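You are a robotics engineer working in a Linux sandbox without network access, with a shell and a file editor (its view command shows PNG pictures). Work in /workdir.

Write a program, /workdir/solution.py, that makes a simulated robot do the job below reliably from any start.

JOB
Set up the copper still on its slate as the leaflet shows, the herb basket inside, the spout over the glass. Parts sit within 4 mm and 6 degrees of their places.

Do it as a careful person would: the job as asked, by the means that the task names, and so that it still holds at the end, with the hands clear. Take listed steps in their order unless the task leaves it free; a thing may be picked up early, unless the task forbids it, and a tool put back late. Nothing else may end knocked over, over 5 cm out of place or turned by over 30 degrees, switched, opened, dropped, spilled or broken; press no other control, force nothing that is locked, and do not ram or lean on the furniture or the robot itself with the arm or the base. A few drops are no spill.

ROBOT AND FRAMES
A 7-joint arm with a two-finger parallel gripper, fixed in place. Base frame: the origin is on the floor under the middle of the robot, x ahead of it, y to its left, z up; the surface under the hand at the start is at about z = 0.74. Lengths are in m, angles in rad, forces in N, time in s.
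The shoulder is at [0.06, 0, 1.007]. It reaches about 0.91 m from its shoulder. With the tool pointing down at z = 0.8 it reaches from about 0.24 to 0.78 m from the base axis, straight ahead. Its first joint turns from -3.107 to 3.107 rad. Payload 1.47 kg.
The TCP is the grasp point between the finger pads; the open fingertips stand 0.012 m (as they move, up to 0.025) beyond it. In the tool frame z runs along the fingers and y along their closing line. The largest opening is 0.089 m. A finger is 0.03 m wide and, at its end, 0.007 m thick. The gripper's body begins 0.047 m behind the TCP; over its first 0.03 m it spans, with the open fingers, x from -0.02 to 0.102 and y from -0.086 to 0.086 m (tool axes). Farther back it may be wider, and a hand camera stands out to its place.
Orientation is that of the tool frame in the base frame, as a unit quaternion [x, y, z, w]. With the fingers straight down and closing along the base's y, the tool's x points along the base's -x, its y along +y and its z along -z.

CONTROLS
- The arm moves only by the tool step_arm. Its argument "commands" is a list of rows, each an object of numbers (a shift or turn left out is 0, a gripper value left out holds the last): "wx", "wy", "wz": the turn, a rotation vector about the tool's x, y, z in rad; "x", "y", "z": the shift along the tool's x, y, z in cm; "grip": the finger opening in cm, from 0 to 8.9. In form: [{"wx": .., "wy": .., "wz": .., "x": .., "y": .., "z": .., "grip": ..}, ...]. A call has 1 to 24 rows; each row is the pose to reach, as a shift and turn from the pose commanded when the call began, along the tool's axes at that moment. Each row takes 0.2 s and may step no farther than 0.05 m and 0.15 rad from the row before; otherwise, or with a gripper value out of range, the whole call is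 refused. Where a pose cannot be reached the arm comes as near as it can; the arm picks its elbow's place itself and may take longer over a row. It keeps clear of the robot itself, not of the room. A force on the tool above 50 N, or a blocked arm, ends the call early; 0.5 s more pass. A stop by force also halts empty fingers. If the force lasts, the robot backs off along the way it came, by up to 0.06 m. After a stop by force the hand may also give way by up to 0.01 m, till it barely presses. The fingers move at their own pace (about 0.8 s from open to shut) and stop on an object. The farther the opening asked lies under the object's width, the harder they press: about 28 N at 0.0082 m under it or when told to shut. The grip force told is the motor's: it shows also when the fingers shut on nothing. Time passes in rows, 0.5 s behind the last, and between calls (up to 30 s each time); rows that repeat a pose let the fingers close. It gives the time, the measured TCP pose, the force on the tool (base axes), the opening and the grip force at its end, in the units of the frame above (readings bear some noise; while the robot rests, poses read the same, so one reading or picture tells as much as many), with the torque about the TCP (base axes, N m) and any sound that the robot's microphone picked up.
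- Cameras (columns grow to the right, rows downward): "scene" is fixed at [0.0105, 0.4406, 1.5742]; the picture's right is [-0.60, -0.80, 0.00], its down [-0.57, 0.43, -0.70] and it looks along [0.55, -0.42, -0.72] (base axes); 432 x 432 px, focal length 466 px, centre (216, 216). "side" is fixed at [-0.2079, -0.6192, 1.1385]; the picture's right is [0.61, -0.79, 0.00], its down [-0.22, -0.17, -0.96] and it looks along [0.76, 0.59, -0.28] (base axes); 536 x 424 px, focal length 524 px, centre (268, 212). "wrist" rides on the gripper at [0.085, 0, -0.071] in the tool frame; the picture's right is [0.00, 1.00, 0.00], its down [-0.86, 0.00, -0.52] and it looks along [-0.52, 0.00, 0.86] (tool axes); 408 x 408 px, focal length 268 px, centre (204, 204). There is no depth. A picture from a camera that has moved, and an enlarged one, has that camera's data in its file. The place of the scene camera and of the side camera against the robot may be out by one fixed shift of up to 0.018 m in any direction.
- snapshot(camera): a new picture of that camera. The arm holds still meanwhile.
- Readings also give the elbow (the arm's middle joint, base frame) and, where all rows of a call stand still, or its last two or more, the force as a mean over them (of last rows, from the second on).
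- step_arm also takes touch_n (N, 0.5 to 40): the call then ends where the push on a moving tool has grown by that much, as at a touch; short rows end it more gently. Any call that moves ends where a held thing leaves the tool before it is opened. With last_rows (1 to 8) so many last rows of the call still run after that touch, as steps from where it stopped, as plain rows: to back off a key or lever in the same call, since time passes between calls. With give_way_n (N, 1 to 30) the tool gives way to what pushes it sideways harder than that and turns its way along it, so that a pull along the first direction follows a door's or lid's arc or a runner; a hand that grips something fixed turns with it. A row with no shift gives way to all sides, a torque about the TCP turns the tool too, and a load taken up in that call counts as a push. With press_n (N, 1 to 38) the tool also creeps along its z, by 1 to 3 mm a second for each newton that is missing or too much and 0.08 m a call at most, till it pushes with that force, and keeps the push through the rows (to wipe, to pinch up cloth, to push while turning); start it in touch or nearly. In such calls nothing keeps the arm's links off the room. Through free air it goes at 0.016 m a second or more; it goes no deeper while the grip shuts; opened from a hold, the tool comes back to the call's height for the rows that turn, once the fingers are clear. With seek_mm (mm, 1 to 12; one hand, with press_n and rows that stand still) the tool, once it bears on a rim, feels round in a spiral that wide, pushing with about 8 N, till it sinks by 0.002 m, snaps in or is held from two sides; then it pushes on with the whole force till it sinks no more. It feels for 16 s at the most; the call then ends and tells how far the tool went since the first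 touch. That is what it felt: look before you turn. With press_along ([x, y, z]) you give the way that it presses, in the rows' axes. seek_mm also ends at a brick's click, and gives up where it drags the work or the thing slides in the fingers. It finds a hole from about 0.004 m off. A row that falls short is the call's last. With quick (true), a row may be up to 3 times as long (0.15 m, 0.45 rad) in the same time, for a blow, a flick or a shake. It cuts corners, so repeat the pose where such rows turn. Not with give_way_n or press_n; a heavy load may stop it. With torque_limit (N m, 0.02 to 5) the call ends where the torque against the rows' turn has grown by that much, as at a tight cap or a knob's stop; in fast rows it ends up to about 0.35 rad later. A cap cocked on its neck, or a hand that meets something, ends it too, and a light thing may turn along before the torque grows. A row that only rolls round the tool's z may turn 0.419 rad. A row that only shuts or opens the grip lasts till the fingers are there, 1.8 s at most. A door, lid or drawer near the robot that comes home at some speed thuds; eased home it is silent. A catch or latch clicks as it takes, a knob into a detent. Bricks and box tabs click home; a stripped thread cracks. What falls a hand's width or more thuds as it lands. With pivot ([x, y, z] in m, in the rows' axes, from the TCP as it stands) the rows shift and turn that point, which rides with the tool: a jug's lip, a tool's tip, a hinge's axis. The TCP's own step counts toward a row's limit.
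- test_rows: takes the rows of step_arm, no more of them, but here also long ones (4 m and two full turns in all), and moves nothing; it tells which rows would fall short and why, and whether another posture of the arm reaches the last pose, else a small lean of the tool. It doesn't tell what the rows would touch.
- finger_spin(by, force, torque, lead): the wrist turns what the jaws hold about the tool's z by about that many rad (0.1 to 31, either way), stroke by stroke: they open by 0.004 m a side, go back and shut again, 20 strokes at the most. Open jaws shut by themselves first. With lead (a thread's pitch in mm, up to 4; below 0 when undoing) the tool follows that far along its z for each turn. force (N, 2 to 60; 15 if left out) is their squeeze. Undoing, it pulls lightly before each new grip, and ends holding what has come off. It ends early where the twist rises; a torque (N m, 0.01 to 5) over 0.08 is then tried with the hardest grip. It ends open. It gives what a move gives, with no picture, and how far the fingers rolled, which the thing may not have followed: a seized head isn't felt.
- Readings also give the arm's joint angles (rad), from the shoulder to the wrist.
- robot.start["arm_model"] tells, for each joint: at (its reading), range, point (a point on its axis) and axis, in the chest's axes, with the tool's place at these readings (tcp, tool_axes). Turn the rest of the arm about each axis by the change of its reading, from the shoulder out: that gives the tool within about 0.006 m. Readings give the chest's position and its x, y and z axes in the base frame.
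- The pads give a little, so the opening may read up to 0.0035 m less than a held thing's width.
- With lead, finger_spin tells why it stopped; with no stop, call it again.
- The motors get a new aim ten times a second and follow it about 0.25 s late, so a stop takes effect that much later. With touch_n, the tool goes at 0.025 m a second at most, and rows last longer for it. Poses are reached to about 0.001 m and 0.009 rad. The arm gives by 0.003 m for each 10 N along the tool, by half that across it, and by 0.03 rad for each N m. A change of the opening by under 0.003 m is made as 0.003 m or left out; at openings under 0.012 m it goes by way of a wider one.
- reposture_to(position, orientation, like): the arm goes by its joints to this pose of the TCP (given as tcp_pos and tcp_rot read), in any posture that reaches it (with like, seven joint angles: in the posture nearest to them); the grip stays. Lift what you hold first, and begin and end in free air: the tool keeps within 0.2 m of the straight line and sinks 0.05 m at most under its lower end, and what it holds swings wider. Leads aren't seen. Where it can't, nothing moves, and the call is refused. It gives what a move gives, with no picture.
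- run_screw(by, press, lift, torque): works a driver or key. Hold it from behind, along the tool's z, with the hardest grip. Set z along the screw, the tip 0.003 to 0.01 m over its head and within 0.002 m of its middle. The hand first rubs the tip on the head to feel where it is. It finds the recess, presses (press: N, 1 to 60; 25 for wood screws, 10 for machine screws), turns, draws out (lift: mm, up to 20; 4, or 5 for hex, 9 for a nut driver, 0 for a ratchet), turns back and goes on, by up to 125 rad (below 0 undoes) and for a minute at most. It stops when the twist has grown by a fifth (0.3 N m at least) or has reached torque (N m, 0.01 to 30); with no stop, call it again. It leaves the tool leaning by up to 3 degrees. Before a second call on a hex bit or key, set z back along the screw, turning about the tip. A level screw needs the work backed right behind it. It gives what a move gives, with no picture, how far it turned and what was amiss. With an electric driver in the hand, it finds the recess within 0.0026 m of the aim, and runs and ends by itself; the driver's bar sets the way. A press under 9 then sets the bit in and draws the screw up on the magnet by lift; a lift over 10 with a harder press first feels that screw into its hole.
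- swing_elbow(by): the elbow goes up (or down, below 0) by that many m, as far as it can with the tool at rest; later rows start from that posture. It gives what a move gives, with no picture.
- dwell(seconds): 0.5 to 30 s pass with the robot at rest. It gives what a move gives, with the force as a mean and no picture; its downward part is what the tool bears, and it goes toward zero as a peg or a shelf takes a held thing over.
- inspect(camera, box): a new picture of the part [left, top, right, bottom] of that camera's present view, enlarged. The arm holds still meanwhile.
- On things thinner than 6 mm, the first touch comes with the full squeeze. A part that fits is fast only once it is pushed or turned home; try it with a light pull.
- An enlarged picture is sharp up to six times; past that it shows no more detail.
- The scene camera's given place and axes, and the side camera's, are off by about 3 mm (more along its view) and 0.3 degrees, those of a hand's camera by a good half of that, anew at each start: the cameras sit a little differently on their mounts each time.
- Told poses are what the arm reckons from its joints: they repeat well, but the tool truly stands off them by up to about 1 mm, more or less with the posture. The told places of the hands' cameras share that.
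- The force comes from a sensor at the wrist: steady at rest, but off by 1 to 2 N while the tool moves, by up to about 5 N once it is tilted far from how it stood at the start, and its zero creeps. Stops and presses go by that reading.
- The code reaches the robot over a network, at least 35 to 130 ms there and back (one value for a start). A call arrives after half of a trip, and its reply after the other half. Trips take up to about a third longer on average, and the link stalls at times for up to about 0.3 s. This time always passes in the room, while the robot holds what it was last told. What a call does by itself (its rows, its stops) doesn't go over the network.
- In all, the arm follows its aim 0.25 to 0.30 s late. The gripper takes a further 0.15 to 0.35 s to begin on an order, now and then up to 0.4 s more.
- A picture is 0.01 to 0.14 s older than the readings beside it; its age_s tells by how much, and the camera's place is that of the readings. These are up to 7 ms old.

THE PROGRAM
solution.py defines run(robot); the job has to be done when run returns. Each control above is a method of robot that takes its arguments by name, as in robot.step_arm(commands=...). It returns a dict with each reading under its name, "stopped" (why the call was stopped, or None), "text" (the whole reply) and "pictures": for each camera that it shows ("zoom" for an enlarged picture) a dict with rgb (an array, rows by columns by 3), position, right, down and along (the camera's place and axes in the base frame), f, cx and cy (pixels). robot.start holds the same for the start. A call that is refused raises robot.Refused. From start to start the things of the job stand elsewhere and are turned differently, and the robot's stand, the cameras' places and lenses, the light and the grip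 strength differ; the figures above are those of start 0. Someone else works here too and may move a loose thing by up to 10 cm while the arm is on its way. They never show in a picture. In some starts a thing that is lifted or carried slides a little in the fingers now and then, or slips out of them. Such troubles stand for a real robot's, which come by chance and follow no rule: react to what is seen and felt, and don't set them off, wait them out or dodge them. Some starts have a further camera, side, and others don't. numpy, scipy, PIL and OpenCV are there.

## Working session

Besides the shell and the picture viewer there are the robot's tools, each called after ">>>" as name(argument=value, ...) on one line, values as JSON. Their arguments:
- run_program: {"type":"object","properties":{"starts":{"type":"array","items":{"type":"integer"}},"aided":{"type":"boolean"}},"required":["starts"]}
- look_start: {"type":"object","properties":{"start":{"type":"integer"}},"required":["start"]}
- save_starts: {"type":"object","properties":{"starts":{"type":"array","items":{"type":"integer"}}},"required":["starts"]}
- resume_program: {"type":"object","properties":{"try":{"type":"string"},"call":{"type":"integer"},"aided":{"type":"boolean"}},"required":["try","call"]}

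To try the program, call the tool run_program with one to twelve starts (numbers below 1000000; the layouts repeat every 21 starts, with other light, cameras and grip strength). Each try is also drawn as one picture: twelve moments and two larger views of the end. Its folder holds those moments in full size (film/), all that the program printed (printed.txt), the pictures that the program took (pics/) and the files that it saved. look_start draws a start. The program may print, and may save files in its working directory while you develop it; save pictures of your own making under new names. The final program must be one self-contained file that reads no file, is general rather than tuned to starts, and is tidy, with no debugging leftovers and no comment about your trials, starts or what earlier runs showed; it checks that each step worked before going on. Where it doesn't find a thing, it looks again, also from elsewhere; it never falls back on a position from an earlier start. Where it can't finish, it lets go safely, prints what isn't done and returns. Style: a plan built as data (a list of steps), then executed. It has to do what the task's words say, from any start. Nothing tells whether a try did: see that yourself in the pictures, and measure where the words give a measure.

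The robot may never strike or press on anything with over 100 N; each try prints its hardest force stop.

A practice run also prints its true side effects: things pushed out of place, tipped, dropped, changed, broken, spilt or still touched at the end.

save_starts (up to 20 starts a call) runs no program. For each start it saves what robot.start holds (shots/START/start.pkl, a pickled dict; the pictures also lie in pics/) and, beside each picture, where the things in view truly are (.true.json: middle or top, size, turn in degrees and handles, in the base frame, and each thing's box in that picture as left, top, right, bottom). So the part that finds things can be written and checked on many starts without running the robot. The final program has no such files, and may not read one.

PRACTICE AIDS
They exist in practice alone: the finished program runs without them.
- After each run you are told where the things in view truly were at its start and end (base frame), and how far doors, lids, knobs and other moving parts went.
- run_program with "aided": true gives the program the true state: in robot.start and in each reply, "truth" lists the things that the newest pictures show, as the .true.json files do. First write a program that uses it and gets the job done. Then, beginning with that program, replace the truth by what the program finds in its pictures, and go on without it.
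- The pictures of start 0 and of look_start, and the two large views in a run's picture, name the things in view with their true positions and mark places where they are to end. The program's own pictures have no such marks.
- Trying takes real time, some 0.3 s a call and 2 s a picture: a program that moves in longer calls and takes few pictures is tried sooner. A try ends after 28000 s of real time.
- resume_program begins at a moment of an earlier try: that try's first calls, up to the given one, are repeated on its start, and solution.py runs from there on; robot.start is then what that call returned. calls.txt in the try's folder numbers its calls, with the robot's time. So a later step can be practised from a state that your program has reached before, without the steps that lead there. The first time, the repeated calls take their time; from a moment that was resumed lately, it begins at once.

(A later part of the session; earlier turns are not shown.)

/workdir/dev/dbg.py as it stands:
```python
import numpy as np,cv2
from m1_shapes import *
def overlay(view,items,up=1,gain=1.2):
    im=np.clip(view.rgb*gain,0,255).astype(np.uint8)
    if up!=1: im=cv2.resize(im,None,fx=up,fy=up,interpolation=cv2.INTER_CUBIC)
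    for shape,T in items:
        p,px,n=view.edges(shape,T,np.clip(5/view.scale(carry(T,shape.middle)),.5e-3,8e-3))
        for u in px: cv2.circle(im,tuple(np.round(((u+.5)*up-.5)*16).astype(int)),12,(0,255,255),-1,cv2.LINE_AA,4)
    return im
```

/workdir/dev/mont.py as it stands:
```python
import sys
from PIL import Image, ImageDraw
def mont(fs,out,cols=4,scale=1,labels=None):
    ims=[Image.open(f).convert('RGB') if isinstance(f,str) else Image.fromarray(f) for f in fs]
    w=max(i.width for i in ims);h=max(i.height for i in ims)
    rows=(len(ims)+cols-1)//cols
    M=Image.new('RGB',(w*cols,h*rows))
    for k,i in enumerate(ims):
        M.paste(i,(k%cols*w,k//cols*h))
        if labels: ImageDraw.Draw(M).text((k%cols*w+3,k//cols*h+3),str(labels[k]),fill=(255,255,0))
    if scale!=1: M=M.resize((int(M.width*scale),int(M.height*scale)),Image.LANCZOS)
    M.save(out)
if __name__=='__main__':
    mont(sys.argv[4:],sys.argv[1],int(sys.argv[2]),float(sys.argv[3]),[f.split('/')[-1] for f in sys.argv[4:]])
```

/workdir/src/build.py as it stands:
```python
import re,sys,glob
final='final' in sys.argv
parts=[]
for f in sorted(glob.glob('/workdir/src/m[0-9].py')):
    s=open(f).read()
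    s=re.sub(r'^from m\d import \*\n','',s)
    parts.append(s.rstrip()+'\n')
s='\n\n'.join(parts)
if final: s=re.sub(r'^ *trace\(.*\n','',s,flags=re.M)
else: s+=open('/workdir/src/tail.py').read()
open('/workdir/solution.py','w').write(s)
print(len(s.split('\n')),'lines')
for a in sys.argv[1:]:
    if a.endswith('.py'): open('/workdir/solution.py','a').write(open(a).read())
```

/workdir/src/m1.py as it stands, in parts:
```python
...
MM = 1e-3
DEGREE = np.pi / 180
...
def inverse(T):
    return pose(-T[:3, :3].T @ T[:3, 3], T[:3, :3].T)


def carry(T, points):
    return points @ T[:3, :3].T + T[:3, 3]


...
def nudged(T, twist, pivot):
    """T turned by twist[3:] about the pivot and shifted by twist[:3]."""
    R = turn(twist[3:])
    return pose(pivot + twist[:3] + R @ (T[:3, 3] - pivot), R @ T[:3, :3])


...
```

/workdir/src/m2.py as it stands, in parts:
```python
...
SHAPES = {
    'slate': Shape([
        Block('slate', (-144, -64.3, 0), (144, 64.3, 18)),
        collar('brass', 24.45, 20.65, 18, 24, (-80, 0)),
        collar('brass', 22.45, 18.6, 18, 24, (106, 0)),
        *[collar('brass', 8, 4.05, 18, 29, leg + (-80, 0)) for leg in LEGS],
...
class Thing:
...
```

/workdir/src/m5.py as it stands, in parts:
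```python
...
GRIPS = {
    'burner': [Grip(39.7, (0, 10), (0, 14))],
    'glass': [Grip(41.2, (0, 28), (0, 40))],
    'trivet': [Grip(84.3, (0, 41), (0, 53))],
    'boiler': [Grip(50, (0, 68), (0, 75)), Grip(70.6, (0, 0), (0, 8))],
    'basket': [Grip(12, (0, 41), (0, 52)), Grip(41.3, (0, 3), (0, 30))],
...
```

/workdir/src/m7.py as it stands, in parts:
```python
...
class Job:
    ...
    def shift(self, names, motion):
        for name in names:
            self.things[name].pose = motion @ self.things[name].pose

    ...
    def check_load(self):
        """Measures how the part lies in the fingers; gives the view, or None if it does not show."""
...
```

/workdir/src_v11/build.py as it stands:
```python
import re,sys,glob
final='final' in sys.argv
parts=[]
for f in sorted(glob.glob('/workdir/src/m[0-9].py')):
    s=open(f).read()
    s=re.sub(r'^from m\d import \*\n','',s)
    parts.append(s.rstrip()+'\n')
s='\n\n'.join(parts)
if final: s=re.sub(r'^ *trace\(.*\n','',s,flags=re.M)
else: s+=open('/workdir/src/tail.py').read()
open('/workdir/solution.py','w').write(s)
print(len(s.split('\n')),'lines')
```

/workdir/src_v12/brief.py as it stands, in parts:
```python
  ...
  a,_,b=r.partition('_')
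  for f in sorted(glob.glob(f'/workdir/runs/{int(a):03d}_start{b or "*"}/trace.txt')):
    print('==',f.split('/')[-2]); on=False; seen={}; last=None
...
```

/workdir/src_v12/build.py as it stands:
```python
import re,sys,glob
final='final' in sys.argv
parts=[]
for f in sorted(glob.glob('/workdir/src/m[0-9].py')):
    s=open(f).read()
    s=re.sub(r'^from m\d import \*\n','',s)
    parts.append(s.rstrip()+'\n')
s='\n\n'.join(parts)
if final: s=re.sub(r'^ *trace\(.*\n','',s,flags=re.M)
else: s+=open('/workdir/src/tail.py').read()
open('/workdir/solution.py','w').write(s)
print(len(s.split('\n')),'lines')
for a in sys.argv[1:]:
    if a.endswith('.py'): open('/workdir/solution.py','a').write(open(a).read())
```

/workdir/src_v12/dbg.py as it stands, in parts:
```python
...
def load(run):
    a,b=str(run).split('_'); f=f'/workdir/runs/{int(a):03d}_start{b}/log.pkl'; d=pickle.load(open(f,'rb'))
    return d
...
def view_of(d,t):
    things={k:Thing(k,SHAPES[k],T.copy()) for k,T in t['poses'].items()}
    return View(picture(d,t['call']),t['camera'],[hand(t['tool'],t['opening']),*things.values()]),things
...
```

```bash
cd /workdir && grep -H "load *pipe" runs/01[4-8]*/trace.txt | sed 's/runs\///; s/\/trace.txt//' | awk '{$3="";$4=""; print}' | sed 's/  */ /g' | cut -c1-135 | awk 'NR%1==0' | tail -75
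```

```text
016_start13:284 load d [ 0.14 -0.09 -0.11] r [ 0.13 0.04 -0.04] err [-0.06 -1. 0.25] yaw -0.4 tilt 0.5/1
016_start13:287 load d [-0.26 0.11 -0.19] r [-0.12 -0.46 0.01] err [ 0.5 -1.06 0.74] yaw 0.1 tilt 0.6/1
016_start14:280 load d [ 0.72 -0.19 0.34] r [0.26 1.01 0.08] err [-0.27 -0.15 1.02] yaw -0.4 tilt 1.0/0
016_start14:285 load d [ 0.54 -0.46 -0.57] r [ 0.36 -0.32 0.13] err [-0.28 -0.57 0.72] yaw -0.0 tilt 0.4/1
016_start14:288 load d [0.55 0.44 0.24] r [-0.29 0.66 -0.09] err [ 0.08 -1.28 1.37] yaw -0.5 tilt 0.7/1
016_start15:279 load d [-0.02 0.32 0.4 ] r [0.26 0.04 0.21] err [ 0.59 0.39 -0.79] yaw -0.3 tilt 0.3/0
016_start15:284 load d [-0.03 0.11 -0.04] r [-0.05 -0. -0.12] err [ 0.66 0.97 -0.08] yaw -0.5 tilt 0.4/0
016_start15:287 load d [ 0.08 -0.01 -0. ] r [0.01 0.05 0. ] err [ 0.13 0.04 -0.42] yaw -0.4 tilt 0.2/0
016_start16:308 load d [-0.06 -0.06 -0.33] r [-0.31 -0.1 -0.35] err [-0.7 0.2 0.43] yaw 0.3 tilt 0.3/0
016_start16:313 load d [-0.09 0.13 -0.03] r [-0.09 -0.06 -0.05] err [ 0.19 -0.46 0.12] yaw 0.3 tilt 0.1/0
016_start16:316 load d [-0.02 0.03 -0.06] r [ 0. -0.02 -0. ] err [0.02 0.04 0.2 ] yaw 0.3 tilt 0.1/0
016_start17:545 load d [0.07 0.27 0.16] r [-0.3 0.09 -0.01] err [ 0.18 0.42 -0.35] yaw 0.3 tilt 0.2/0
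016_start17:550 load d [-0.06 0.07 -0.19] r [-0.02 -0.11 -0. ] err [ 0.02 -0.1 -0.04] yaw 0.2 tilt 0.4/0
016_start17:553 load d [-0.01 -0.01 -0.02] r [ 0.01 -0.01 -0.07] err [ 0.4 0.13 -0.32] yaw 0.3 tilt 0.1/0
016_start19:305 load d [-0.59 -0.59 -0.78] r [ 0.16 -1.09 0.38] err [ 0.68 -0.42 -0.96] yaw -0.1 tilt 1.1/1
016_start19:310 load d [ 0.89 -0.64 0.19] r [0.3 0.59 0.22] err [ 1.14 -0.49 -0.69] yaw 0.2 tilt 0.3/1
016_start19:313 load d [-0.49 -0.29 0.02] r [ 0.18 -0.18 0.08] err [ 0.68 0.45 -0.51] yaw -0.8 tilt 0.2/1
016_start25:320 load d [ 0.47 -0.24 -0.1 ] r [ 0.09 0.31 -0.03] err [ 0.08 -1.63 0.32] yaw 0.4 tilt 0.3/0
016_start25:325 load d [0.15 0.23 0.03] r [-0.14 0.14 -0.07] err [ 0.87 -1.14 0.23] yaw 0.1 tilt 0.1/0
016_start25:328 load d [-0.35 -0.12 0.03] r [ 0.09 -0.25 0.02] err [ 0.1 -1.09 -0.47] yaw 0.1 tilt 0.3/0
016_start26:324 load d [ 0.12 1.38 -0.36] r [-0.71 0.01 0.42] err [-0.23 -0.28 -0.45] yaw -0.2 tilt 0.6/1
016_start26:329 load d [-0.19 0.15 -0.27] r [-0.11 -0.18 0.08] err [ 0.43 -0.73 0.02] yaw -0.0 tilt 0.5/0
016_start26:332 load d [-0.16 -0.17 -0.06] r [ 0.12 -0.13 0.01] err [ 0.16 -0.37 0.79] yaw -0.0 tilt 0.1/0
017_start14:322 load d [-0.17 0.83 0.96] r [ 0.51 0.43 -0.38] err [ 0.33 -0.34 0.23] yaw 2.9 tilt 94.7/95
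017_start14:328 load d [-0.17 0.42 0.36] r [ 0.4 0.1 -0.26] err [-0.01 -0.04 -0.02] yaw -0.2 tilt 0.1/0
017_start14:331 load d [-0.04 0.02 -0.22] r [ 0.09 -0.11 -0.03] err [ 0.16 -0.64 -0.41] yaw -0.1 tilt 0.1/0
017_start14:383 load d [-0.21 0.38 0.2 ] r [-0.08 0.12 -0.1 ] err [0.05 0.42 0.1 ] yaw 0.3 tilt 8.4/8
017_start14:389 load d [ 0.27 0.55 -0.04] r [-0.3 0.12 -0.23] err [ 0. -0.26 0.02] yaw -0.0 tilt 0.4/0
017_start14:392 load d [ 0.08 -0.14 0.21] r [0.09 0.21 0.01] err [-0.13 0.04 0.06] yaw 0.5 tilt 0.4/1
017_start16:404 load d [ 0.14 -0.31 1.73] r [ 1.01 -2.93 -0.13] err [-2.21 0.41 -3.1 ] yaw 3.5 tilt 93.5/95
017_start16:410 load d [ 0.52 0.1 -0.7 ] r [-0.61 0.54 -0.44] err [ 1.5 3.2 -2.18] yaw 2.2 tilt 0.9/2
017_start16:413 load d [ 0.37 0.14 -0.64] r [-0.4 0.33 -0.31] err [ 0.46 2.2 -1.6 ] yaw 2.1 tilt 0.8/1
017_start16:460 load d [-0.17 -0.31 -0.42] r [ 0.06 -0.41 -0.02] err [-0.25 0.23 -0.78] yaw 0.8 tilt 12.6/12
017_start16:465 load d [0.73 0.72 0.05] r [-0.52 0.56 -0.16] err [-0.53 -0.8 0.55] yaw 0.1 tilt 0.9/0
017_start16:468 load d [-0.38 -0.43 -0.4 ] r [ 0.31 -0.67 0.1 ] err [-0.42 -0.6 0.13] yaw 0.2 tilt 0.9/1
017_start7:322 load d [-0.61 0.05 0.94] r [-0.26 -0.41 -0.18] err [ 1.06 0.15 -0.36] yaw -9.0 tilt 110.1/110
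017_start7:328 load d [-0.64 0.06 0.7 ] r [-0.4 -0.04 -0.23] err [-0.16 -0.61 -0.6 ] yaw 0.6 tilt 0.2/0
017_start7:331 load d [-0.13 0.06 0.21] r [-0.07 -0.11 0. ] err [-0.41 -1.07 -0.22] yaw 0.6 tilt 0.1/0
017_start7:376 load d [-0.3 0.11 -1.15] r [-0.01 -1.19 -0. ] err [ 0.47 -0.79 -0.63] yaw 0.7 tilt 9.9/9
017_start7:381 load d [0.65 0.39 1.26] r [-0.18 1.14 -0.21] err [ 0.26 -0.42 -0.04] yaw 0.0 tilt 1.3/2
017_start7:384 load d [ 0.02 -0.65 -0.08] r [ 0.54 -0.12 0.28] err [-0.09 -0.18 -0.49] yaw 0.3 tilt 1.0/1
017_start9:321 load d [-1.29 -0.16 2.25] r [-0.5 0.33 -0.03] err [-1.2 0.16 -1.58] yaw 11.8 tilt 116.0/116
017_start9:324 load d [-0.15 -0.15 0.79] r [-0.34 0.3 -0.03] err [ 0.05 0.68 -1.41] yaw 10.9 tilt 115.6/116
017_start9:370 load d [-0.46 0.53 3.52] r [-0.74 1.28 -0.01] err [-0.44 0.72 -0.73] yaw 2.7 tilt 94.9/95
017_start9:376 load d [-0.05 -0.08 0.35] r [0.09 0.14 0. ] err [0.46 0.42 0.35] yaw -0.1 tilt 0.2/0
017_start9:379 load d [-0.03 -0.01 0.05] r [-0.01 -0. 0.01] err [ 0.15 0.01 -0.21] yaw -0.1 tilt 0.1/0
017_start9:426 load d [-0.2 -0.04 0.07] r [ 0.42 0.01 -0.23] err [ 0.44 0.64 -0.09] yaw -0.5 tilt 8.7/8
017_start9:431 load d [ 0.56 0.65 -0.41] r [-0.32 -0.14 -0.28] err [-0.72 -0.51 0.44] yaw 0.3 tilt 0.4/0
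017_start9:434 load d [-0.09 0.1 -0.21] r [-0.07 -0.3 -0.02] err [ 0.1 -0.04 0.06] yaw -0.1 tilt 0.2/1
018_start18:283 load d [-0.21 0.22 0.33] r [ 0.22 -0.12 0.2 ] err [ 0.35 -0.07 -0.51] yaw 0.1 tilt 0.2/0
018_start18:288 load d [ 0.01 -0.03 -0.13] r [ 0.05 -0.03 0.02] err [ 0.28 0.68 -0.46] yaw -0.4 tilt 0.2/0
018_start18:291 load d [0.02 0.05 0.03] r [-0.02 0.02 0.01] err [0.62 0.68 0.01] yaw -0.4 tilt 0.1/0
018_start22:285 load d [ 1.67 -0.27 0.75] r [0.27 2.52 0.01] err [0.91 0.22 1.33] yaw -0.2 tilt 2.5/0
018_start22:290 load d [-0.34 0.52 -0.33] r [-0.29 -0.77 -0.2 ] err [-0.1 0.29 1.05] yaw 0.8 tilt 0.9/2
018_start22:293 load d [-0.22 -0.42 -0.19] r [ 0.17 -0.34 0.12] err [ 0.42 -0.57 1.29] yaw 0.1 tilt 0.6/2
018_start23:280 load d [ 0.4 -0.17 -0.81] r [-0.08 0.1 -0.22] err [0.16 1.38 0.3 ] yaw 0.3 tilt 0.2/0
018_start23:285 load d [-0.27 0.04 0.4 ] r [-0.02 -0.11 0.05] err [-0.47 0.49 0.91] yaw 0.2 tilt 0.2/0
018_start23:288 load d [ 0.05 0.01 -0.28] r [-0.01 -0.02 -0.06] err [0.01 0.15 0.61] yaw 0.7 tilt 0.4/0
018_start24:282 load d [ 0.12 1.79 -0.7 ] r [-1.22 -0. 0.26] err [0.3 0.49 0.4 ] yaw -0.1 tilt 1.2/1
018_start24:287 load d [-0.2 0.22 -0.14] r [-0.14 -0.15 0.04] err [0.3 0.23 1.09] yaw 0.1 tilt 0.3/0
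018_start24:290 load d [-0.14 -0.1 0.02] r [ 0.07 -0.09 0. ] err [-0.05 -0.32 0.26] yaw 0.1 tilt 0.2/0
018_start28:380 load d [-0.17 -0.9 -0.21] r [ 0.5 -0.29 0.14] err [-1.23 -0.83 -0.59] yaw 0.3 tilt 0.6/1
018_start28:385 load d [0.62 0.17 0.02] r [-0.07 0.35 -0.06] err [-0.7 -1.64 -0.34] yaw 0.4 tilt 0.3/0
018_start28:388 load d [-0.36 0.07 0.16] r [-0.1 -0.06 -0. ] err [-0.43 -1.37 -0.38] yaw -0.1 tilt 0.3/0
018_start29:362 load d [0.24 0.61 0.64] r [-0.32 0.87 0.09] err [-0.41 -0.08 0.26] yaw 0.1 tilt 0.9/0
018_start29:367 load d [-1.58 0.27 -6.36] r [-0.11 -1.48 -0.1 ] err [ 0.58 1.52 -1.25] yaw 0.0 tilt 1.5/1
018_start29:370 load d [0.13 0.47 0.1 ] r [-0.39 0.23 -0.1 ] err [ 0.32 1.42 -1.59] yaw 0.3 tilt 0.3/1
018_start30:319 load d [ 0.21 -0.41 -0.03] r [0.28 0.19 0.32] err [-0.86 -0.64 0.43] yaw 0.3 tilt 0.3/0
018_start30:324 load d [ 0.02 -0.36 -0.31] r [ 0.27 -0.32 0.11] err [-0.11 -0.22 -0.21] yaw -0.1 tilt 1.0/1
018_start30:327 load d [0.19 0.13 0.03] r [-0.12 0.17 -0.02] err [-0.34 -1. -0.13] yaw -0.6 tilt 0.6/1
018_start31:282 load d [ 0.34 -0.53 0.1 ] r [0.45 0.54 0.05] err [-0.27 -0.98 0.55] yaw -0.1 tilt 0.7/1
018_start31:288 load d [-0.14 0.03 0.7 ] r [-0.05 0.52 -0.01] err [ 0.23 -0.29 -0.22] yaw 0.3 tilt 0.2/1
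018_start31:291 load d [ 0.93 -0.47 0.98] r [0.37 1.38 0.11] err [-0.02 -0.48 0.48] yaw -0.1 tilt 1.7/1
018_start31:299 load d [-0.18 0.39 0.25] r [-0.27 0.12 -0.09] err [-0.22 0.6 0.24] yaw 0.1 tilt 0.6/3
018_start31:307 load d [-0.21 0.94 -0.33] r [-0.62 -0.52 -0.26] err [-0.72 0.42 0.77] yaw -0.4 tilt 1.1/3
```

```bash
cd /workdir && cat src/dbg.py src/brief.py src/t_stat.py src/h_drop.py
```

```text
import sys,pickle,glob; sys.path[:0]=['/workdir','/workdir/dev']
import solution as S; from solution import *
from mont import mont
def load(run):
    a,b=str(run).split('_'); f=f'/workdir/runs/{int(a):03d}_start{b}/log.pkl'; d=pickle.load(open(f,'rb'))
    return d
def picture(d,call):
    p=list(d['log'][call][2]['pictures'].values())[0] if call else d['log'][0][2]['pictures']['wrist']
    return {**p,'rgb':cv2.imdecode(p['rgb'],cv2.IMREAD_COLOR)}
def view_of(d,t):
    things={k:Thing(k,SHAPES[k],T.copy()) for k,T in t['poses'].items()}
    return View(picture(d,t['call']),t['camera'],[hand(t['tool'],t['opening']),*things.values()]),things
def overlay(view,things,up=1,gain=1.15):
    im=np.clip(view.rgb*gain,0,255).astype(np.uint8)
    if up!=1: im=cv2.resize(im,None,fx=up,fy=up,interpolation=cv2.INTER_CUBIC)
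    for th in things:
        p,px,n=view.edges(th,np.clip(8/view.scale(th.middle),1e-3,6e-3))
        w=view.edge_terms(th,th.middle,.5e-3)[2]
        for u,k in zip(px,w): cv2.circle(im,tuple(np.round(((u+.5)*up-.5)*16).astype(int)),16,(0,255,255) if k>.4 else (255,0,255),-1,cv2.LINE_AA,4)
    return im
def study_of(d,call,what='study'):
    t=[t for t in d['trace'] if t['call']==call and t['what']==what][0]
    things=[Thing(k,SHAPES[k],T.copy()) for k,T in t['poses'].items()]
    return t,[View(picture(d,c),cam,[hand(tool,op),*things]) for c,cam,tool,op in t['views']]
if __name__=='__main__':
    d=load(sys.argv[1]); ims=[];lab=[]
    for c in map(int,sys.argv[2:]):
        ts=[t for t in d['trace'] if t['call']==c]
        if not ts: ims.append(picture(d,c)['rgb']); lab.append(str(c)); continue
        t=ts[0]; v,th=view_of(d,t)
        ims.append(overlay(v,[th[n].moved(t['motion']) for n in t['names']])); lab.append('%d %s %.2f'%(c,t['what'],t['share']))
    mont(ims,'/workdir/pics/m.png',min(3,len(ims)) if len(ims)<10 else 4,1,lab)
import sys,glob,re
for r in sys.argv[1:]:
  a,_,b=r.partition('_')
  for f in sorted(glob.glob(f'/workdir/runs/{int(a):03d}_start{b or "*"}/trace.txt')):
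    print('==',f.split('/')[-2]); on=False; seen={}; last=None
    for l in open(f):
        p=l.split()
        if len(p)>2 and p[1]=='gripped': on=True
        if not on and not (len(p)>1 and p[1]=='MISHAP'): continue
        if len(p)>3 and p[1] in('load','measure'):
            v=[np for np in re.findall(r'\[([^\]]*)\]',l)]
            big=len(v)>2 and max(abs(float(x)) for x in v[2].split())>2.5
            if float(p[3])>.5 and not big: continue
        if len(p)>3 and p[1]=='lowered':
            if abs(float(p[3]))<2: continue
            l=' '.join(p[:4])
        if len(p)>3 and p[1]=='gripped' and abs(float(l.split()[-1].strip(']') or l.split()[-2]))<20 and last!='find': continue
        if len(p)>1 and p[1] in('study','seek','unwind'): continue
        if len(p)>1 and p[1]=='find': l=re.sub(r'all \[.*?\] leans \[.*?\]','',l)
        k=' '.join(p[1:3]+p[4:8]) if len(p)>1 and p[1]=='MISHAP' else ' '.join(p[1:3]); seen[k]=seen.get(k,0)+1
        if seen[k]>4: continue
        if len(p)>1 and p[1] in ('find','gripped'): last=p[1]
        print(re.sub(' +',' ',l.strip()).replace('; the commanded pose is now the measured one','')[:175])
import sys,glob,re,collections,numpy as np
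sh=collections.defaultdict(list)
for r in sys.argv[1:]:
  for f in sorted(glob.glob(f'/workdir/runs/{int(r):03d}_*/trace.txt')):
    for l in open(f):
        p=l.split()
        if len(p)<4 or p[1] not in('load','measure','lowered','find'): continue
        sh[p[1],p[2]].append(float(p[3]))
        if p[1]=='load':
            v=[np.array(x.split(),float) for x in re.findall(r'\[([^\]]*)\]',l)]
            if np.linalg.norm(v[0])>1.8 or np.linalg.norm(v[1])>1.5: print(f.split('/')[-2],l[:150].rstrip())
        if p[1]=='lowered' and abs(float(p[3]))>1.5: print(f.split('/')[-2],l[:150].rstrip())
for k in sorted(sh): print('%-8s %-12s'%k,len(sh[k]),np.round(np.sort(sh[k])[:4],2),'med %.2f max %.2f'%(np.median(sh[k]),max(sh[k])))

# ======== practice harness: lets each part fall once
_DROP = 'pipe thermometer'.split()
_pick = Job.pick; _dropped = set()
def _pick2(s, step):
    _pick(s, step)
    if step.part in _DROP and step.part not in _dropped:
        _dropped.add(step.part)
        rng = np.random.default_rng(int(abs(s.robot.start['tcp_pos'][0]) * 1e4) + len(_dropped) + int(s.lens['f'] * 100))
        for _ in range(30):
            a, tilt, h = rng.uniform(0, 7), rng.uniform(35, 65) * DEGREE, rng.uniform(.0, .03)
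            T = nudged(s.arm.tool, np.r_[0, 0, h, tilt * np.cos(a), tilt * np.sin(a), 0], s.arm.tool[:3, 3])
            up = shifted(s.arm.tool, Z * h)
            if s.planner.room(line(up, T, .01), WIDEST, s.planner.others(step.part), s.load) > 5 * MM: break
        else: T = up
        back = s.arm.tool
        s.arm.move(line(s.arm.tool, up, .01) + line(up, T, .01))
        s.arm.set_opening(WIDEST); s.arm.rest(); s.arm.move(line(s.arm.tool, shifted(up, Z * .04), .01)); s.arm.set_opening(0.001)
        raise Mishap('DROPPED at %.0f deg, %.0f mm' % (tilt / DEGREE, h / MM))
Job.pick = _pick2
_do = Job.do
def _do2(s, step):
    try: _do(s, step)
    except Mishap as e:
        if step.part not in ('burner', 'glass', 'basket'): raise
        print('GAVE UP', step.part); s.load = None; s.arm.set_opening(WIDEST)
Job.do = _do2
GOES = 6
```

```bash
cd /workdir && sed -n '/gripped *pipe/,$p' runs/018_start31/trace.txt | cut -c1-150 | head -32; sed -n '/gripped *pipe/,$p' runs/018_start29/trace.txt | cut -c1-150 | head -14; cd src; python dbg.py 18_31 282 288 291 299 307
```

```text
279 gripped   pipe         9.90 station [-39.03   0.73   0.84 -33.99   0.16 -14.89]
282 load      pipe         0.68 d [ 0.34 -0.53  0.1 ] r [0.45 0.54 0.05] err [-0.27 -0.98  0.55] yaw -0.1 tilt 0.7/1
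286 measure   slate+       0.77 d [-0.06  0.8   0.  ] r [ 0.    0.   -0.05] err [0.06 0.39 0.5 ] yaw -0.3 tilt 0.0/0
288 load      pipe         0.71 d [-0.14  0.03  0.7 ] r [-0.05  0.52 -0.01] err [ 0.23 -0.29 -0.22] yaw 0.3 tilt 0.2/1
291 load      pipe         0.70 d [ 0.93 -0.47  0.98] r [0.37 1.38 0.11] err [-0.02 -0.48  0.48] yaw -0.1 tilt 1.7/1
291 measure   dome         0.00 d [0. 0. 0.] r [0. 0. 0.] err [1.01 0.61 0.  ] yaw -0.0 tilt 0.0/0
291 measure   pot          0.78 d [-0.01 -0.39  0.  ] r [ 0.    0.   -0.01] err [0.47 0.67 0.5 ] yaw -0.0 tilt 0.0/0
295 lowered   pipe         3.02 stopped in row 20: the force on the tool changed b
296 lowered   pipe         2.92 stopped in row 5: the force on the tool changed by
299 load      pipe         0.71 d [-0.18  0.39  0.25] r [-0.27  0.12 -0.09] err [-0.22  0.6   0.24] yaw 0.1 tilt 0.6/3
299 measure   dome         0.59 d [0.24 0.03 0.  ] r [0. 0. 0.] err [ 1.25 -0.36  0.  ] yaw -0.0 tilt 0.0/0
299 measure   pot          0.75 d [-0.07  0.27  0.  ] r [0.   0.   0.01] err [ 0.4  -0.06  0.5 ] yaw -0.0 tilt 0.0/0
303 lowered   pipe         3.86 stopped in row 18: the force on the tool changed b
304 lowered   pipe         3.36 stopped in row 6: the force on the tool changed by
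307 load      pipe         0.68 d [-0.21  0.94 -0.33] r [-0.62 -0.52 -0.26] err [-0.72  0.42  0.77] yaw -0.4 tilt 1.1/3
307 measure   dome         0.49 d [0.03 0.58 0.  ] r [0. 0. 0.] err [0.28 1.23 0.  ] yaw -0.0 tilt 0.0/0
307 measure   pot          0.75 d [-0.33  0.21  0.  ] r [ 0.    0.   -0.01] err [0.07 0.15 0.5 ] yaw -0.0 tilt 0.0/0
311 lowered   pipe         2.44 stopped in row 20: the force on the tool changed b
312 lowered   pipe         2.34 stopped in row 5: the force on the tool changed by
316 measure   pipe         0.76 d [ 0.15 -0.81  0.  ] r [ 0.    0.   -0.24] err [-0.67 -0.14 -0.5 ] yaw 0.2 tilt 0.0/0
320 measure   thermometer  0.76 d [ 0.18 -0.99  0.  ] r [ 0.    0.   20.13] err [-0.71 -0.16  0.05] yaw -0.0 tilt 0.0/0
323 measure   thermometer  0.77 d [ 0.23 -0.14  0.  ] r [ 0.   0.  -1.9] err [-0.48 -0.3   0.05] yaw -1.9 tilt 0.0/0
330 measure   thermometer  0.85 d [ 0.42 -0.03  0.  ] r [0.   0.   1.34] err [-0.07 -0.33  0.05] yaw -0.6 tilt 0.0/0
331 gripped   thermometer  29.60 station [-33.09   0.71   0.79  25.75  -0.36   0.21]
334 load      thermometer  0.77 d [ 0.06  0.06 -0.02] r [ 0.09  0.15 -0.45] err [ 0.26 -0.85  0.46] yaw -0.1 tilt 0.2/0
338 measure   slate+       0.72 d [ 0.02 -0.03  0.  ] r [0.   0.   0.04] err [0.08 0.35 0.5 ] yaw -0.2 tilt 0.0/0
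340 load      thermometer  0.85 d [-0.19 -0.07  0.07] r [ 0.1  -0.21 -0.24] err [ 0.34 -0.68  0.  ] yaw 0.2 tilt 0.1/0
343 load      thermometer  0.84 d [ 0.08 -0.04 -0.04] r [ 0.09  0.06 -0.15] err [ 0.28 -0.84  0.25] yaw 0.8 tilt 0.1/0
343 measure   pipe         0.81 d [0.41 0.27 0.  ] r [0.   0.   0.01] err [-0.23  0.1  -0.5 ] yaw 0.3 tilt 0.0/0
347 lowered   thermometer  0.19 stopped in row 24: the force on the tool changed b
351 measure   thermometer  0.82 d [-0.06  0.14  0.  ] r [ 0.    0.   -0.08] err [ 0.06 -0.68  0.05] yaw 0.7 tilt 0.0/0
359 gripped   pipe         10.10 station [-16.51   0.65   0.85 -73.49  -0.08  -0.24]
362 load      pipe         0.76 d [0.24 0.61 0.64] r [-0.32  0.87  0.09] err [-0.41 -0.08  0.26] yaw 0.1 tilt 0.9/0
365 measure   slate+       0.76 d [-0.12  0.4   0.  ] r [ 0.    0.   -0.13] err [-0.13  0.21  0.5 ] yaw -0.3 tilt 0.0/0
367 load      pipe         0.63 d [-1.58  0.27 -6.36] r [-0.11 -1.48 -0.1 ] err [ 0.58  1.52 -1.25] yaw 0.0 tilt 1.5/1
370 load      pipe         0.65 d [0.13 0.47 0.1 ] r [-0.39  0.23 -0.1 ] err [ 0.32  1.42 -1.59] yaw 0.3 tilt 0.3/1
370 measure   dome         0.72 d [-0.64  0.09  0.  ] r [ 0.  0. -0.] err [ 0.33 -0.25  0.  ] yaw 0.0 tilt 0.0/0
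370 measure   pot          0.78 d [ 0.04 -0.65  0.  ] r [ 0.  0. -0.] err [-0.15 -0.04  0.5 ] yaw -0.8 tilt 0.0/0
374 lowered   pipe         -0.99 stopped in row 22: the force on the tool changed b
378 measure   pipe         0.79 d [ 0.16 -0.45  0.  ] r [ 0.    0.   -0.12] err [ 0.03 -0.67 -0.5 ] yaw -0.4 tilt 0.0/0
382 measure   thermometer  0.75 d [ 0.34 -0.75  0.  ] r [0.   0.   5.64] err [-0.34 -0.49  0.05] yaw -1.2 tilt 0.0/0
389 measure   thermometer  0.70 d [-0.02 -0.59  0.  ] r [0.   0.   0.65] err [-0.36 -1.08  0.05] yaw -0.5 tilt 0.0/0
390 gripped   thermometer  30.10 station [-27.37   0.63   0.78 -53.62  -0.06   0.25]
393 load      thermometer  0.76 d [-0.7   0.27  0.78] r [-0.13 -0.05 -0.45] err [-0.05 -0.01 -0.12] yaw -0.1 tilt 0.1/1
397 measure   slate+       0.73 d [ 0.79 -0.91  0.  ] r [0.   0.   0.08] err [ 0.66 -0.7   0.5 ] yaw -0.2 tilt 0.0/0
```

View /workdir/pics/m.png

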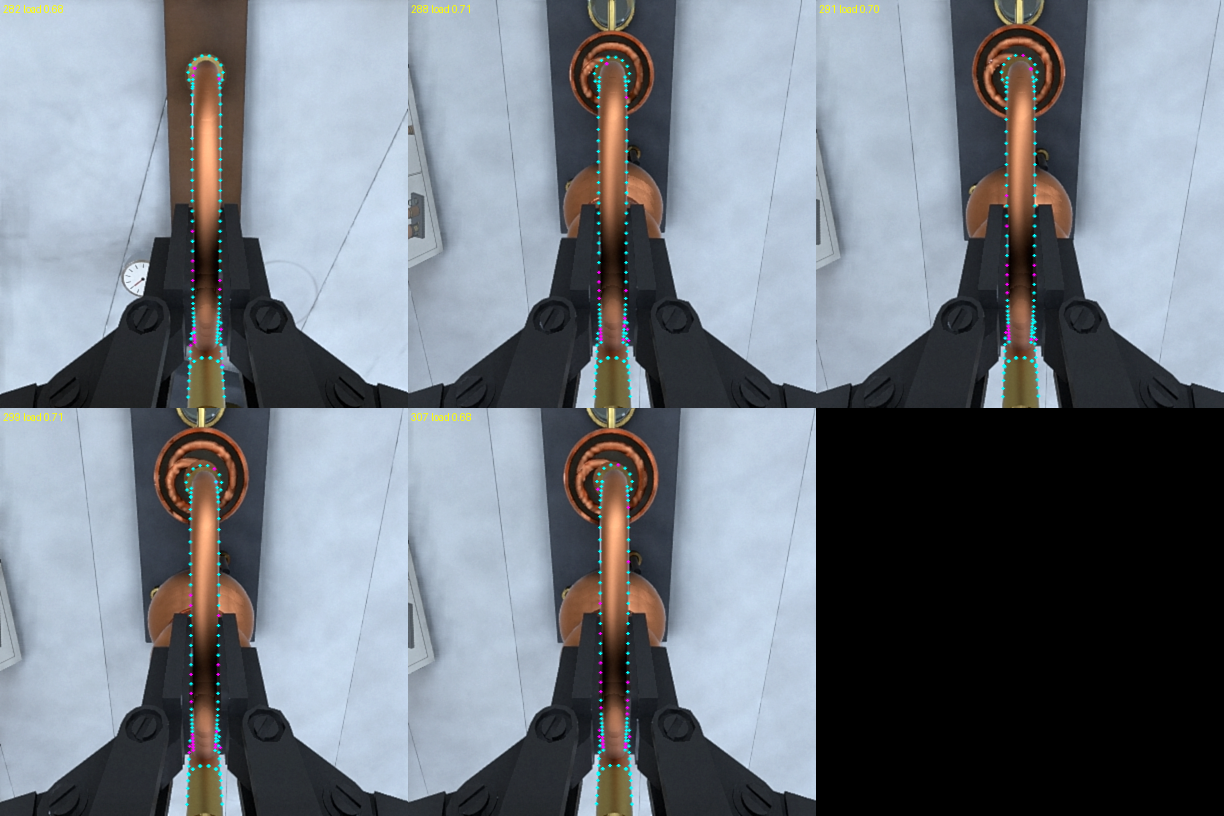

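```bash
cd /workdir/src && cp -r /workdir/src /workdir/src_v13 && cat > t_pipe.py <<'EOF'
import sys; sys.path.insert(0,'/workdir/src')
from dbg import *
import glob
S.trace=lambda *a:None
class J: pass
rng=np.random.default_rng(1); n='pipe'
tips=np.array([(0,0,37),(120,0,0)])*MM
for f in sorted(glob.glob('/workdir/runs/01[68]*/log.pkl'))[int(sys.argv[1])::2]:
    r=f.split('/')[-2]; r='%d_%s'%(int(r[:3]),r.split('start')[1]); d=load(r)
    ts=[t for t in d['trace'] if t['what']=='load' and t['names'][0]==n]
    if len(ts)<3 or r=='18_29': continue
    ts=ts[:3]; g=GRIPS[n][0]
    ref=inverse(ts[0]['tool'])@ts[0]['poses'][n]; ax=ref[:3,:3]@g.axis; pv=carry(ref,(g.low+g.high)/2); out=[]
    s=lambda:rng.choice([-1,1])
    for tw in (np.zeros(6),np.r_[Z*4*MM*s(),0,0,0],np.r_[X*4*MM*s(),0,0,0],np.r_[Z*2*MM*s(),ax*4*DEGREE*s()],np.r_[Z*2*MM*s()+X*2*MM*s(),Y*4*DEGREE*s()]):
        held=nudged(ref,tw,pv)
        for t in ts:
            v,th=view_of(d,t)
            j=J(); j.things=th; j.grip=g; j.arm=J(); j.arm.tool=t['tool']; j.load=Thing(n,SHAPES[n],held); j.look=lambda *a:v; j.holding=lambda:True; j.shift=lambda names,m:Job.shift(j,names,m)
            ok=Job.check_load(j); held=j.load.pose
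        e=(carry(held,tips)-carry(ref,tips))@ref[:3,:3]/MM
        out.append('%4.1f %4.1f %4.1f |'%(abs(e[:,0]).max(),abs(e[:,1]).max(),abs(e[0,2]-e[1,2])))
    print('%-6s'%r,*out,flush=True)
EOF
cat > tp.sh <<'EOF'
export OMP_NUM_THREADS=1; (python t_pipe.py 0 > /tmp/g0.txt & python t_pipe.py 1 > /tmp/g1.txt; wait); cat /tmp/g[01].txt
EOF
python build.py && time bash tp.sh
```

```text
1813 lines
16_10   1.8  0.2 11.2 |  1.7  0.2  9.9 |  1.6  0.3  8.8 |  1.4  2.0  1.0 |  1.8  0.1 11.8 |
16_12   0.1  0.8  0.3 |  0.1  0.8  0.3 |  0.1  0.8  0.3 |  2.1  2.1  0.5 |  0.1  0.8  0.3 |
16_14   1.8  0.0  2.8 |  1.8  0.1  2.9 |  1.8  0.0  2.8 | 10.5  4.2 10.9 |  0.8  0.6  0.9 |
16_16   0.2  1.0  0.4 |  0.2  1.0  0.4 |  0.2  1.0  0.4 |  0.2  1.0  0.4 |  0.2  1.0  0.4 |
16_19   0.4  1.2  2.2 |  1.2  0.5  0.9 |  2.9  1.1  0.1 |  1.0  2.0  6.7 |  6.3  1.2  3.6 |
16_26   0.3  0.9  0.7 |  0.3  0.9  0.7 |  0.3  0.9  0.7 |  0.3  0.9  0.7 |  0.3  0.9  0.7 |
18_23   0.2  0.4  0.1 |  0.2  0.4  0.1 |  0.2  0.4  0.1 |  0.2  0.4  0.1 |  0.2  0.4  0.2 |
18_31   1.7  1.1  6.7 |  2.5  1.1  7.7 |  1.8  0.1  0.4 |  1.5  1.2  2.0 |  2.0  0.3  2.4 |
16_11   0.4  1.3  1.0 |  0.4  1.3  1.0 |  0.4  1.3  1.0 |  7.5  1.3  5.2 |  0.4  1.3  1.0 |
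16_13   0.7  0.8  0.8 |  0.5  0.7  0.1 |  0.7  0.8  0.8 |  6.8  2.9  0.8 |  0.7  0.8  0.9 |
16_15   0.1  0.6  0.3 |  0.1  0.6  0.3 |  0.1  0.6  0.3 |  0.1  0.6  0.3 |  0.1  0.6  0.3 |
16_17   0.1  0.7  0.4 |  0.1  0.7  0.3 |  0.1  0.7  0.4 |  0.1  0.7  0.4 |  0.1  0.7  0.3 |
16_25   0.3  0.3  0.4 |  0.3  0.2  0.4 |  0.3  0.3  0.4 |  0.3  0.2  0.4 |  0.3  0.3  0.4 |
18_18   0.2  0.4  0.1 |  0.2  0.4  0.1 |  0.2  0.4  0.1 |  0.2  0.4  0.1 |  0.2  0.4  0.1 |
18_22   1.1  0.3  3.0 |  0.8  1.3  3.1 |  1.4  0.4  5.3 |  1.2  2.7  4.5 |  0.5  0.3  1.1 |
18_24   0.3  1.5  0.7 |  0.3  1.6  0.8 |  0.3  1.5  0.7 |  0.0  1.1  0.0 |  0.3  1.5  0.7 |
18_28   0.1  0.5  0.0 |  0.1  0.5  0.1 |  0.1  0.5  0.0 |  4.8  3.2  3.8 |  0.1  0.5  0.0 |
18_30   0.4  0.4  0.2 |  0.4  0.4  0.2 |  0.4  0.3  0.1 |  2.9  0.8  2.6 |  0.4  0.4  0.2 |
real	0m58.370s
user	1m42.420s
sys	0m0.325s
```

```bash
cd /workdir && sed -n '/gripped *pipe/,$p' runs/016_start10/trace.txt | cut -c1-150 | head -14; cd src; python dbg.py 16_10 $(grep "load *pipe" ../runs/016_start10/trace.txt | awk '{print $1}' | head -3)
```

```text
521 gripped   pipe         10.00 station [-38.93   0.73   0.84 -33.84  -0.03 -14.88]
524 load      pipe         0.73 d [-0.25 -0.61 13.31] r [0.45 7.21 0.23] err [-1.08  3.25 -6.37] yaw -0.1 tilt 7.2/0
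528 measure   slate+       0.75 d [-0.18  0.01  0.  ] r [ 0.    0.   -0.05] err [-0.12  0.57  0.5 ] yaw -0.1 tilt 0.0/0
530 load      pipe         0.67 d [-0.08  0.4  -1.13] r [-0.3  -0.75 -0.06] err [-0.54  4.15 -5.39] yaw -0.1 tilt 1.0/7
533 load      pipe         0.73 d [-0.24  0.11 -0.66] r [-0.07 -0.82 -0.03] err [-0.17  2.94 -5.45] yaw -0.6 tilt 1.1/7
533 measure   dome         0.65 d [ 0.24 -0.91  0.  ] r [0. 0. 0.] err [-0.31 -0.97  0.  ] yaw 0.0 tilt 0.0/0
533 measure   pot          0.77 d [0.41 0.05 0.  ] r [ 0.    0.   -0.01] err [0.32 0.43 0.5 ] yaw 0.5 tilt 0.0/0
537 lowered   pipe         1.24 stopped in row 22: the force on the tool changed b
541 measure   pipe         0.70 d [ 0.38 -0.04  0.  ] r [ 0.    0.   -0.08] err [ 0.37 -0.31 -0.5 ] yaw 0.3 tilt 0.0/0
545 measure   thermometer  0.75 d [-0.14 -0.78  0.  ] r [0.   0.   6.37] err [-0.62  0.64  0.05] yaw -2.6 tilt 0.0/0
548 measure   thermometer  0.78 d [0.06 0.02 0.  ] r [0.   0.   1.37] err [-0.57  0.66  0.05] yaw -1.2 tilt 0.0/0
555 measure   thermometer  0.84 d [ 0.18 -0.29  0.  ] r [0.   0.   1.18] err [-0.39  0.37  0.05] yaw -0.1 tilt 0.0/0
556 gripped   thermometer  29.60 station [-33.02   0.7    0.79  27.06   0.01  -0.23]
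559 load      thermometer  0.78 d [ 0.25 -0.05 -0.2 ] r [-0.23  0.22  0.03] err [0.52 0.23 0.75] yaw 0.9 tilt 0.3/1
```

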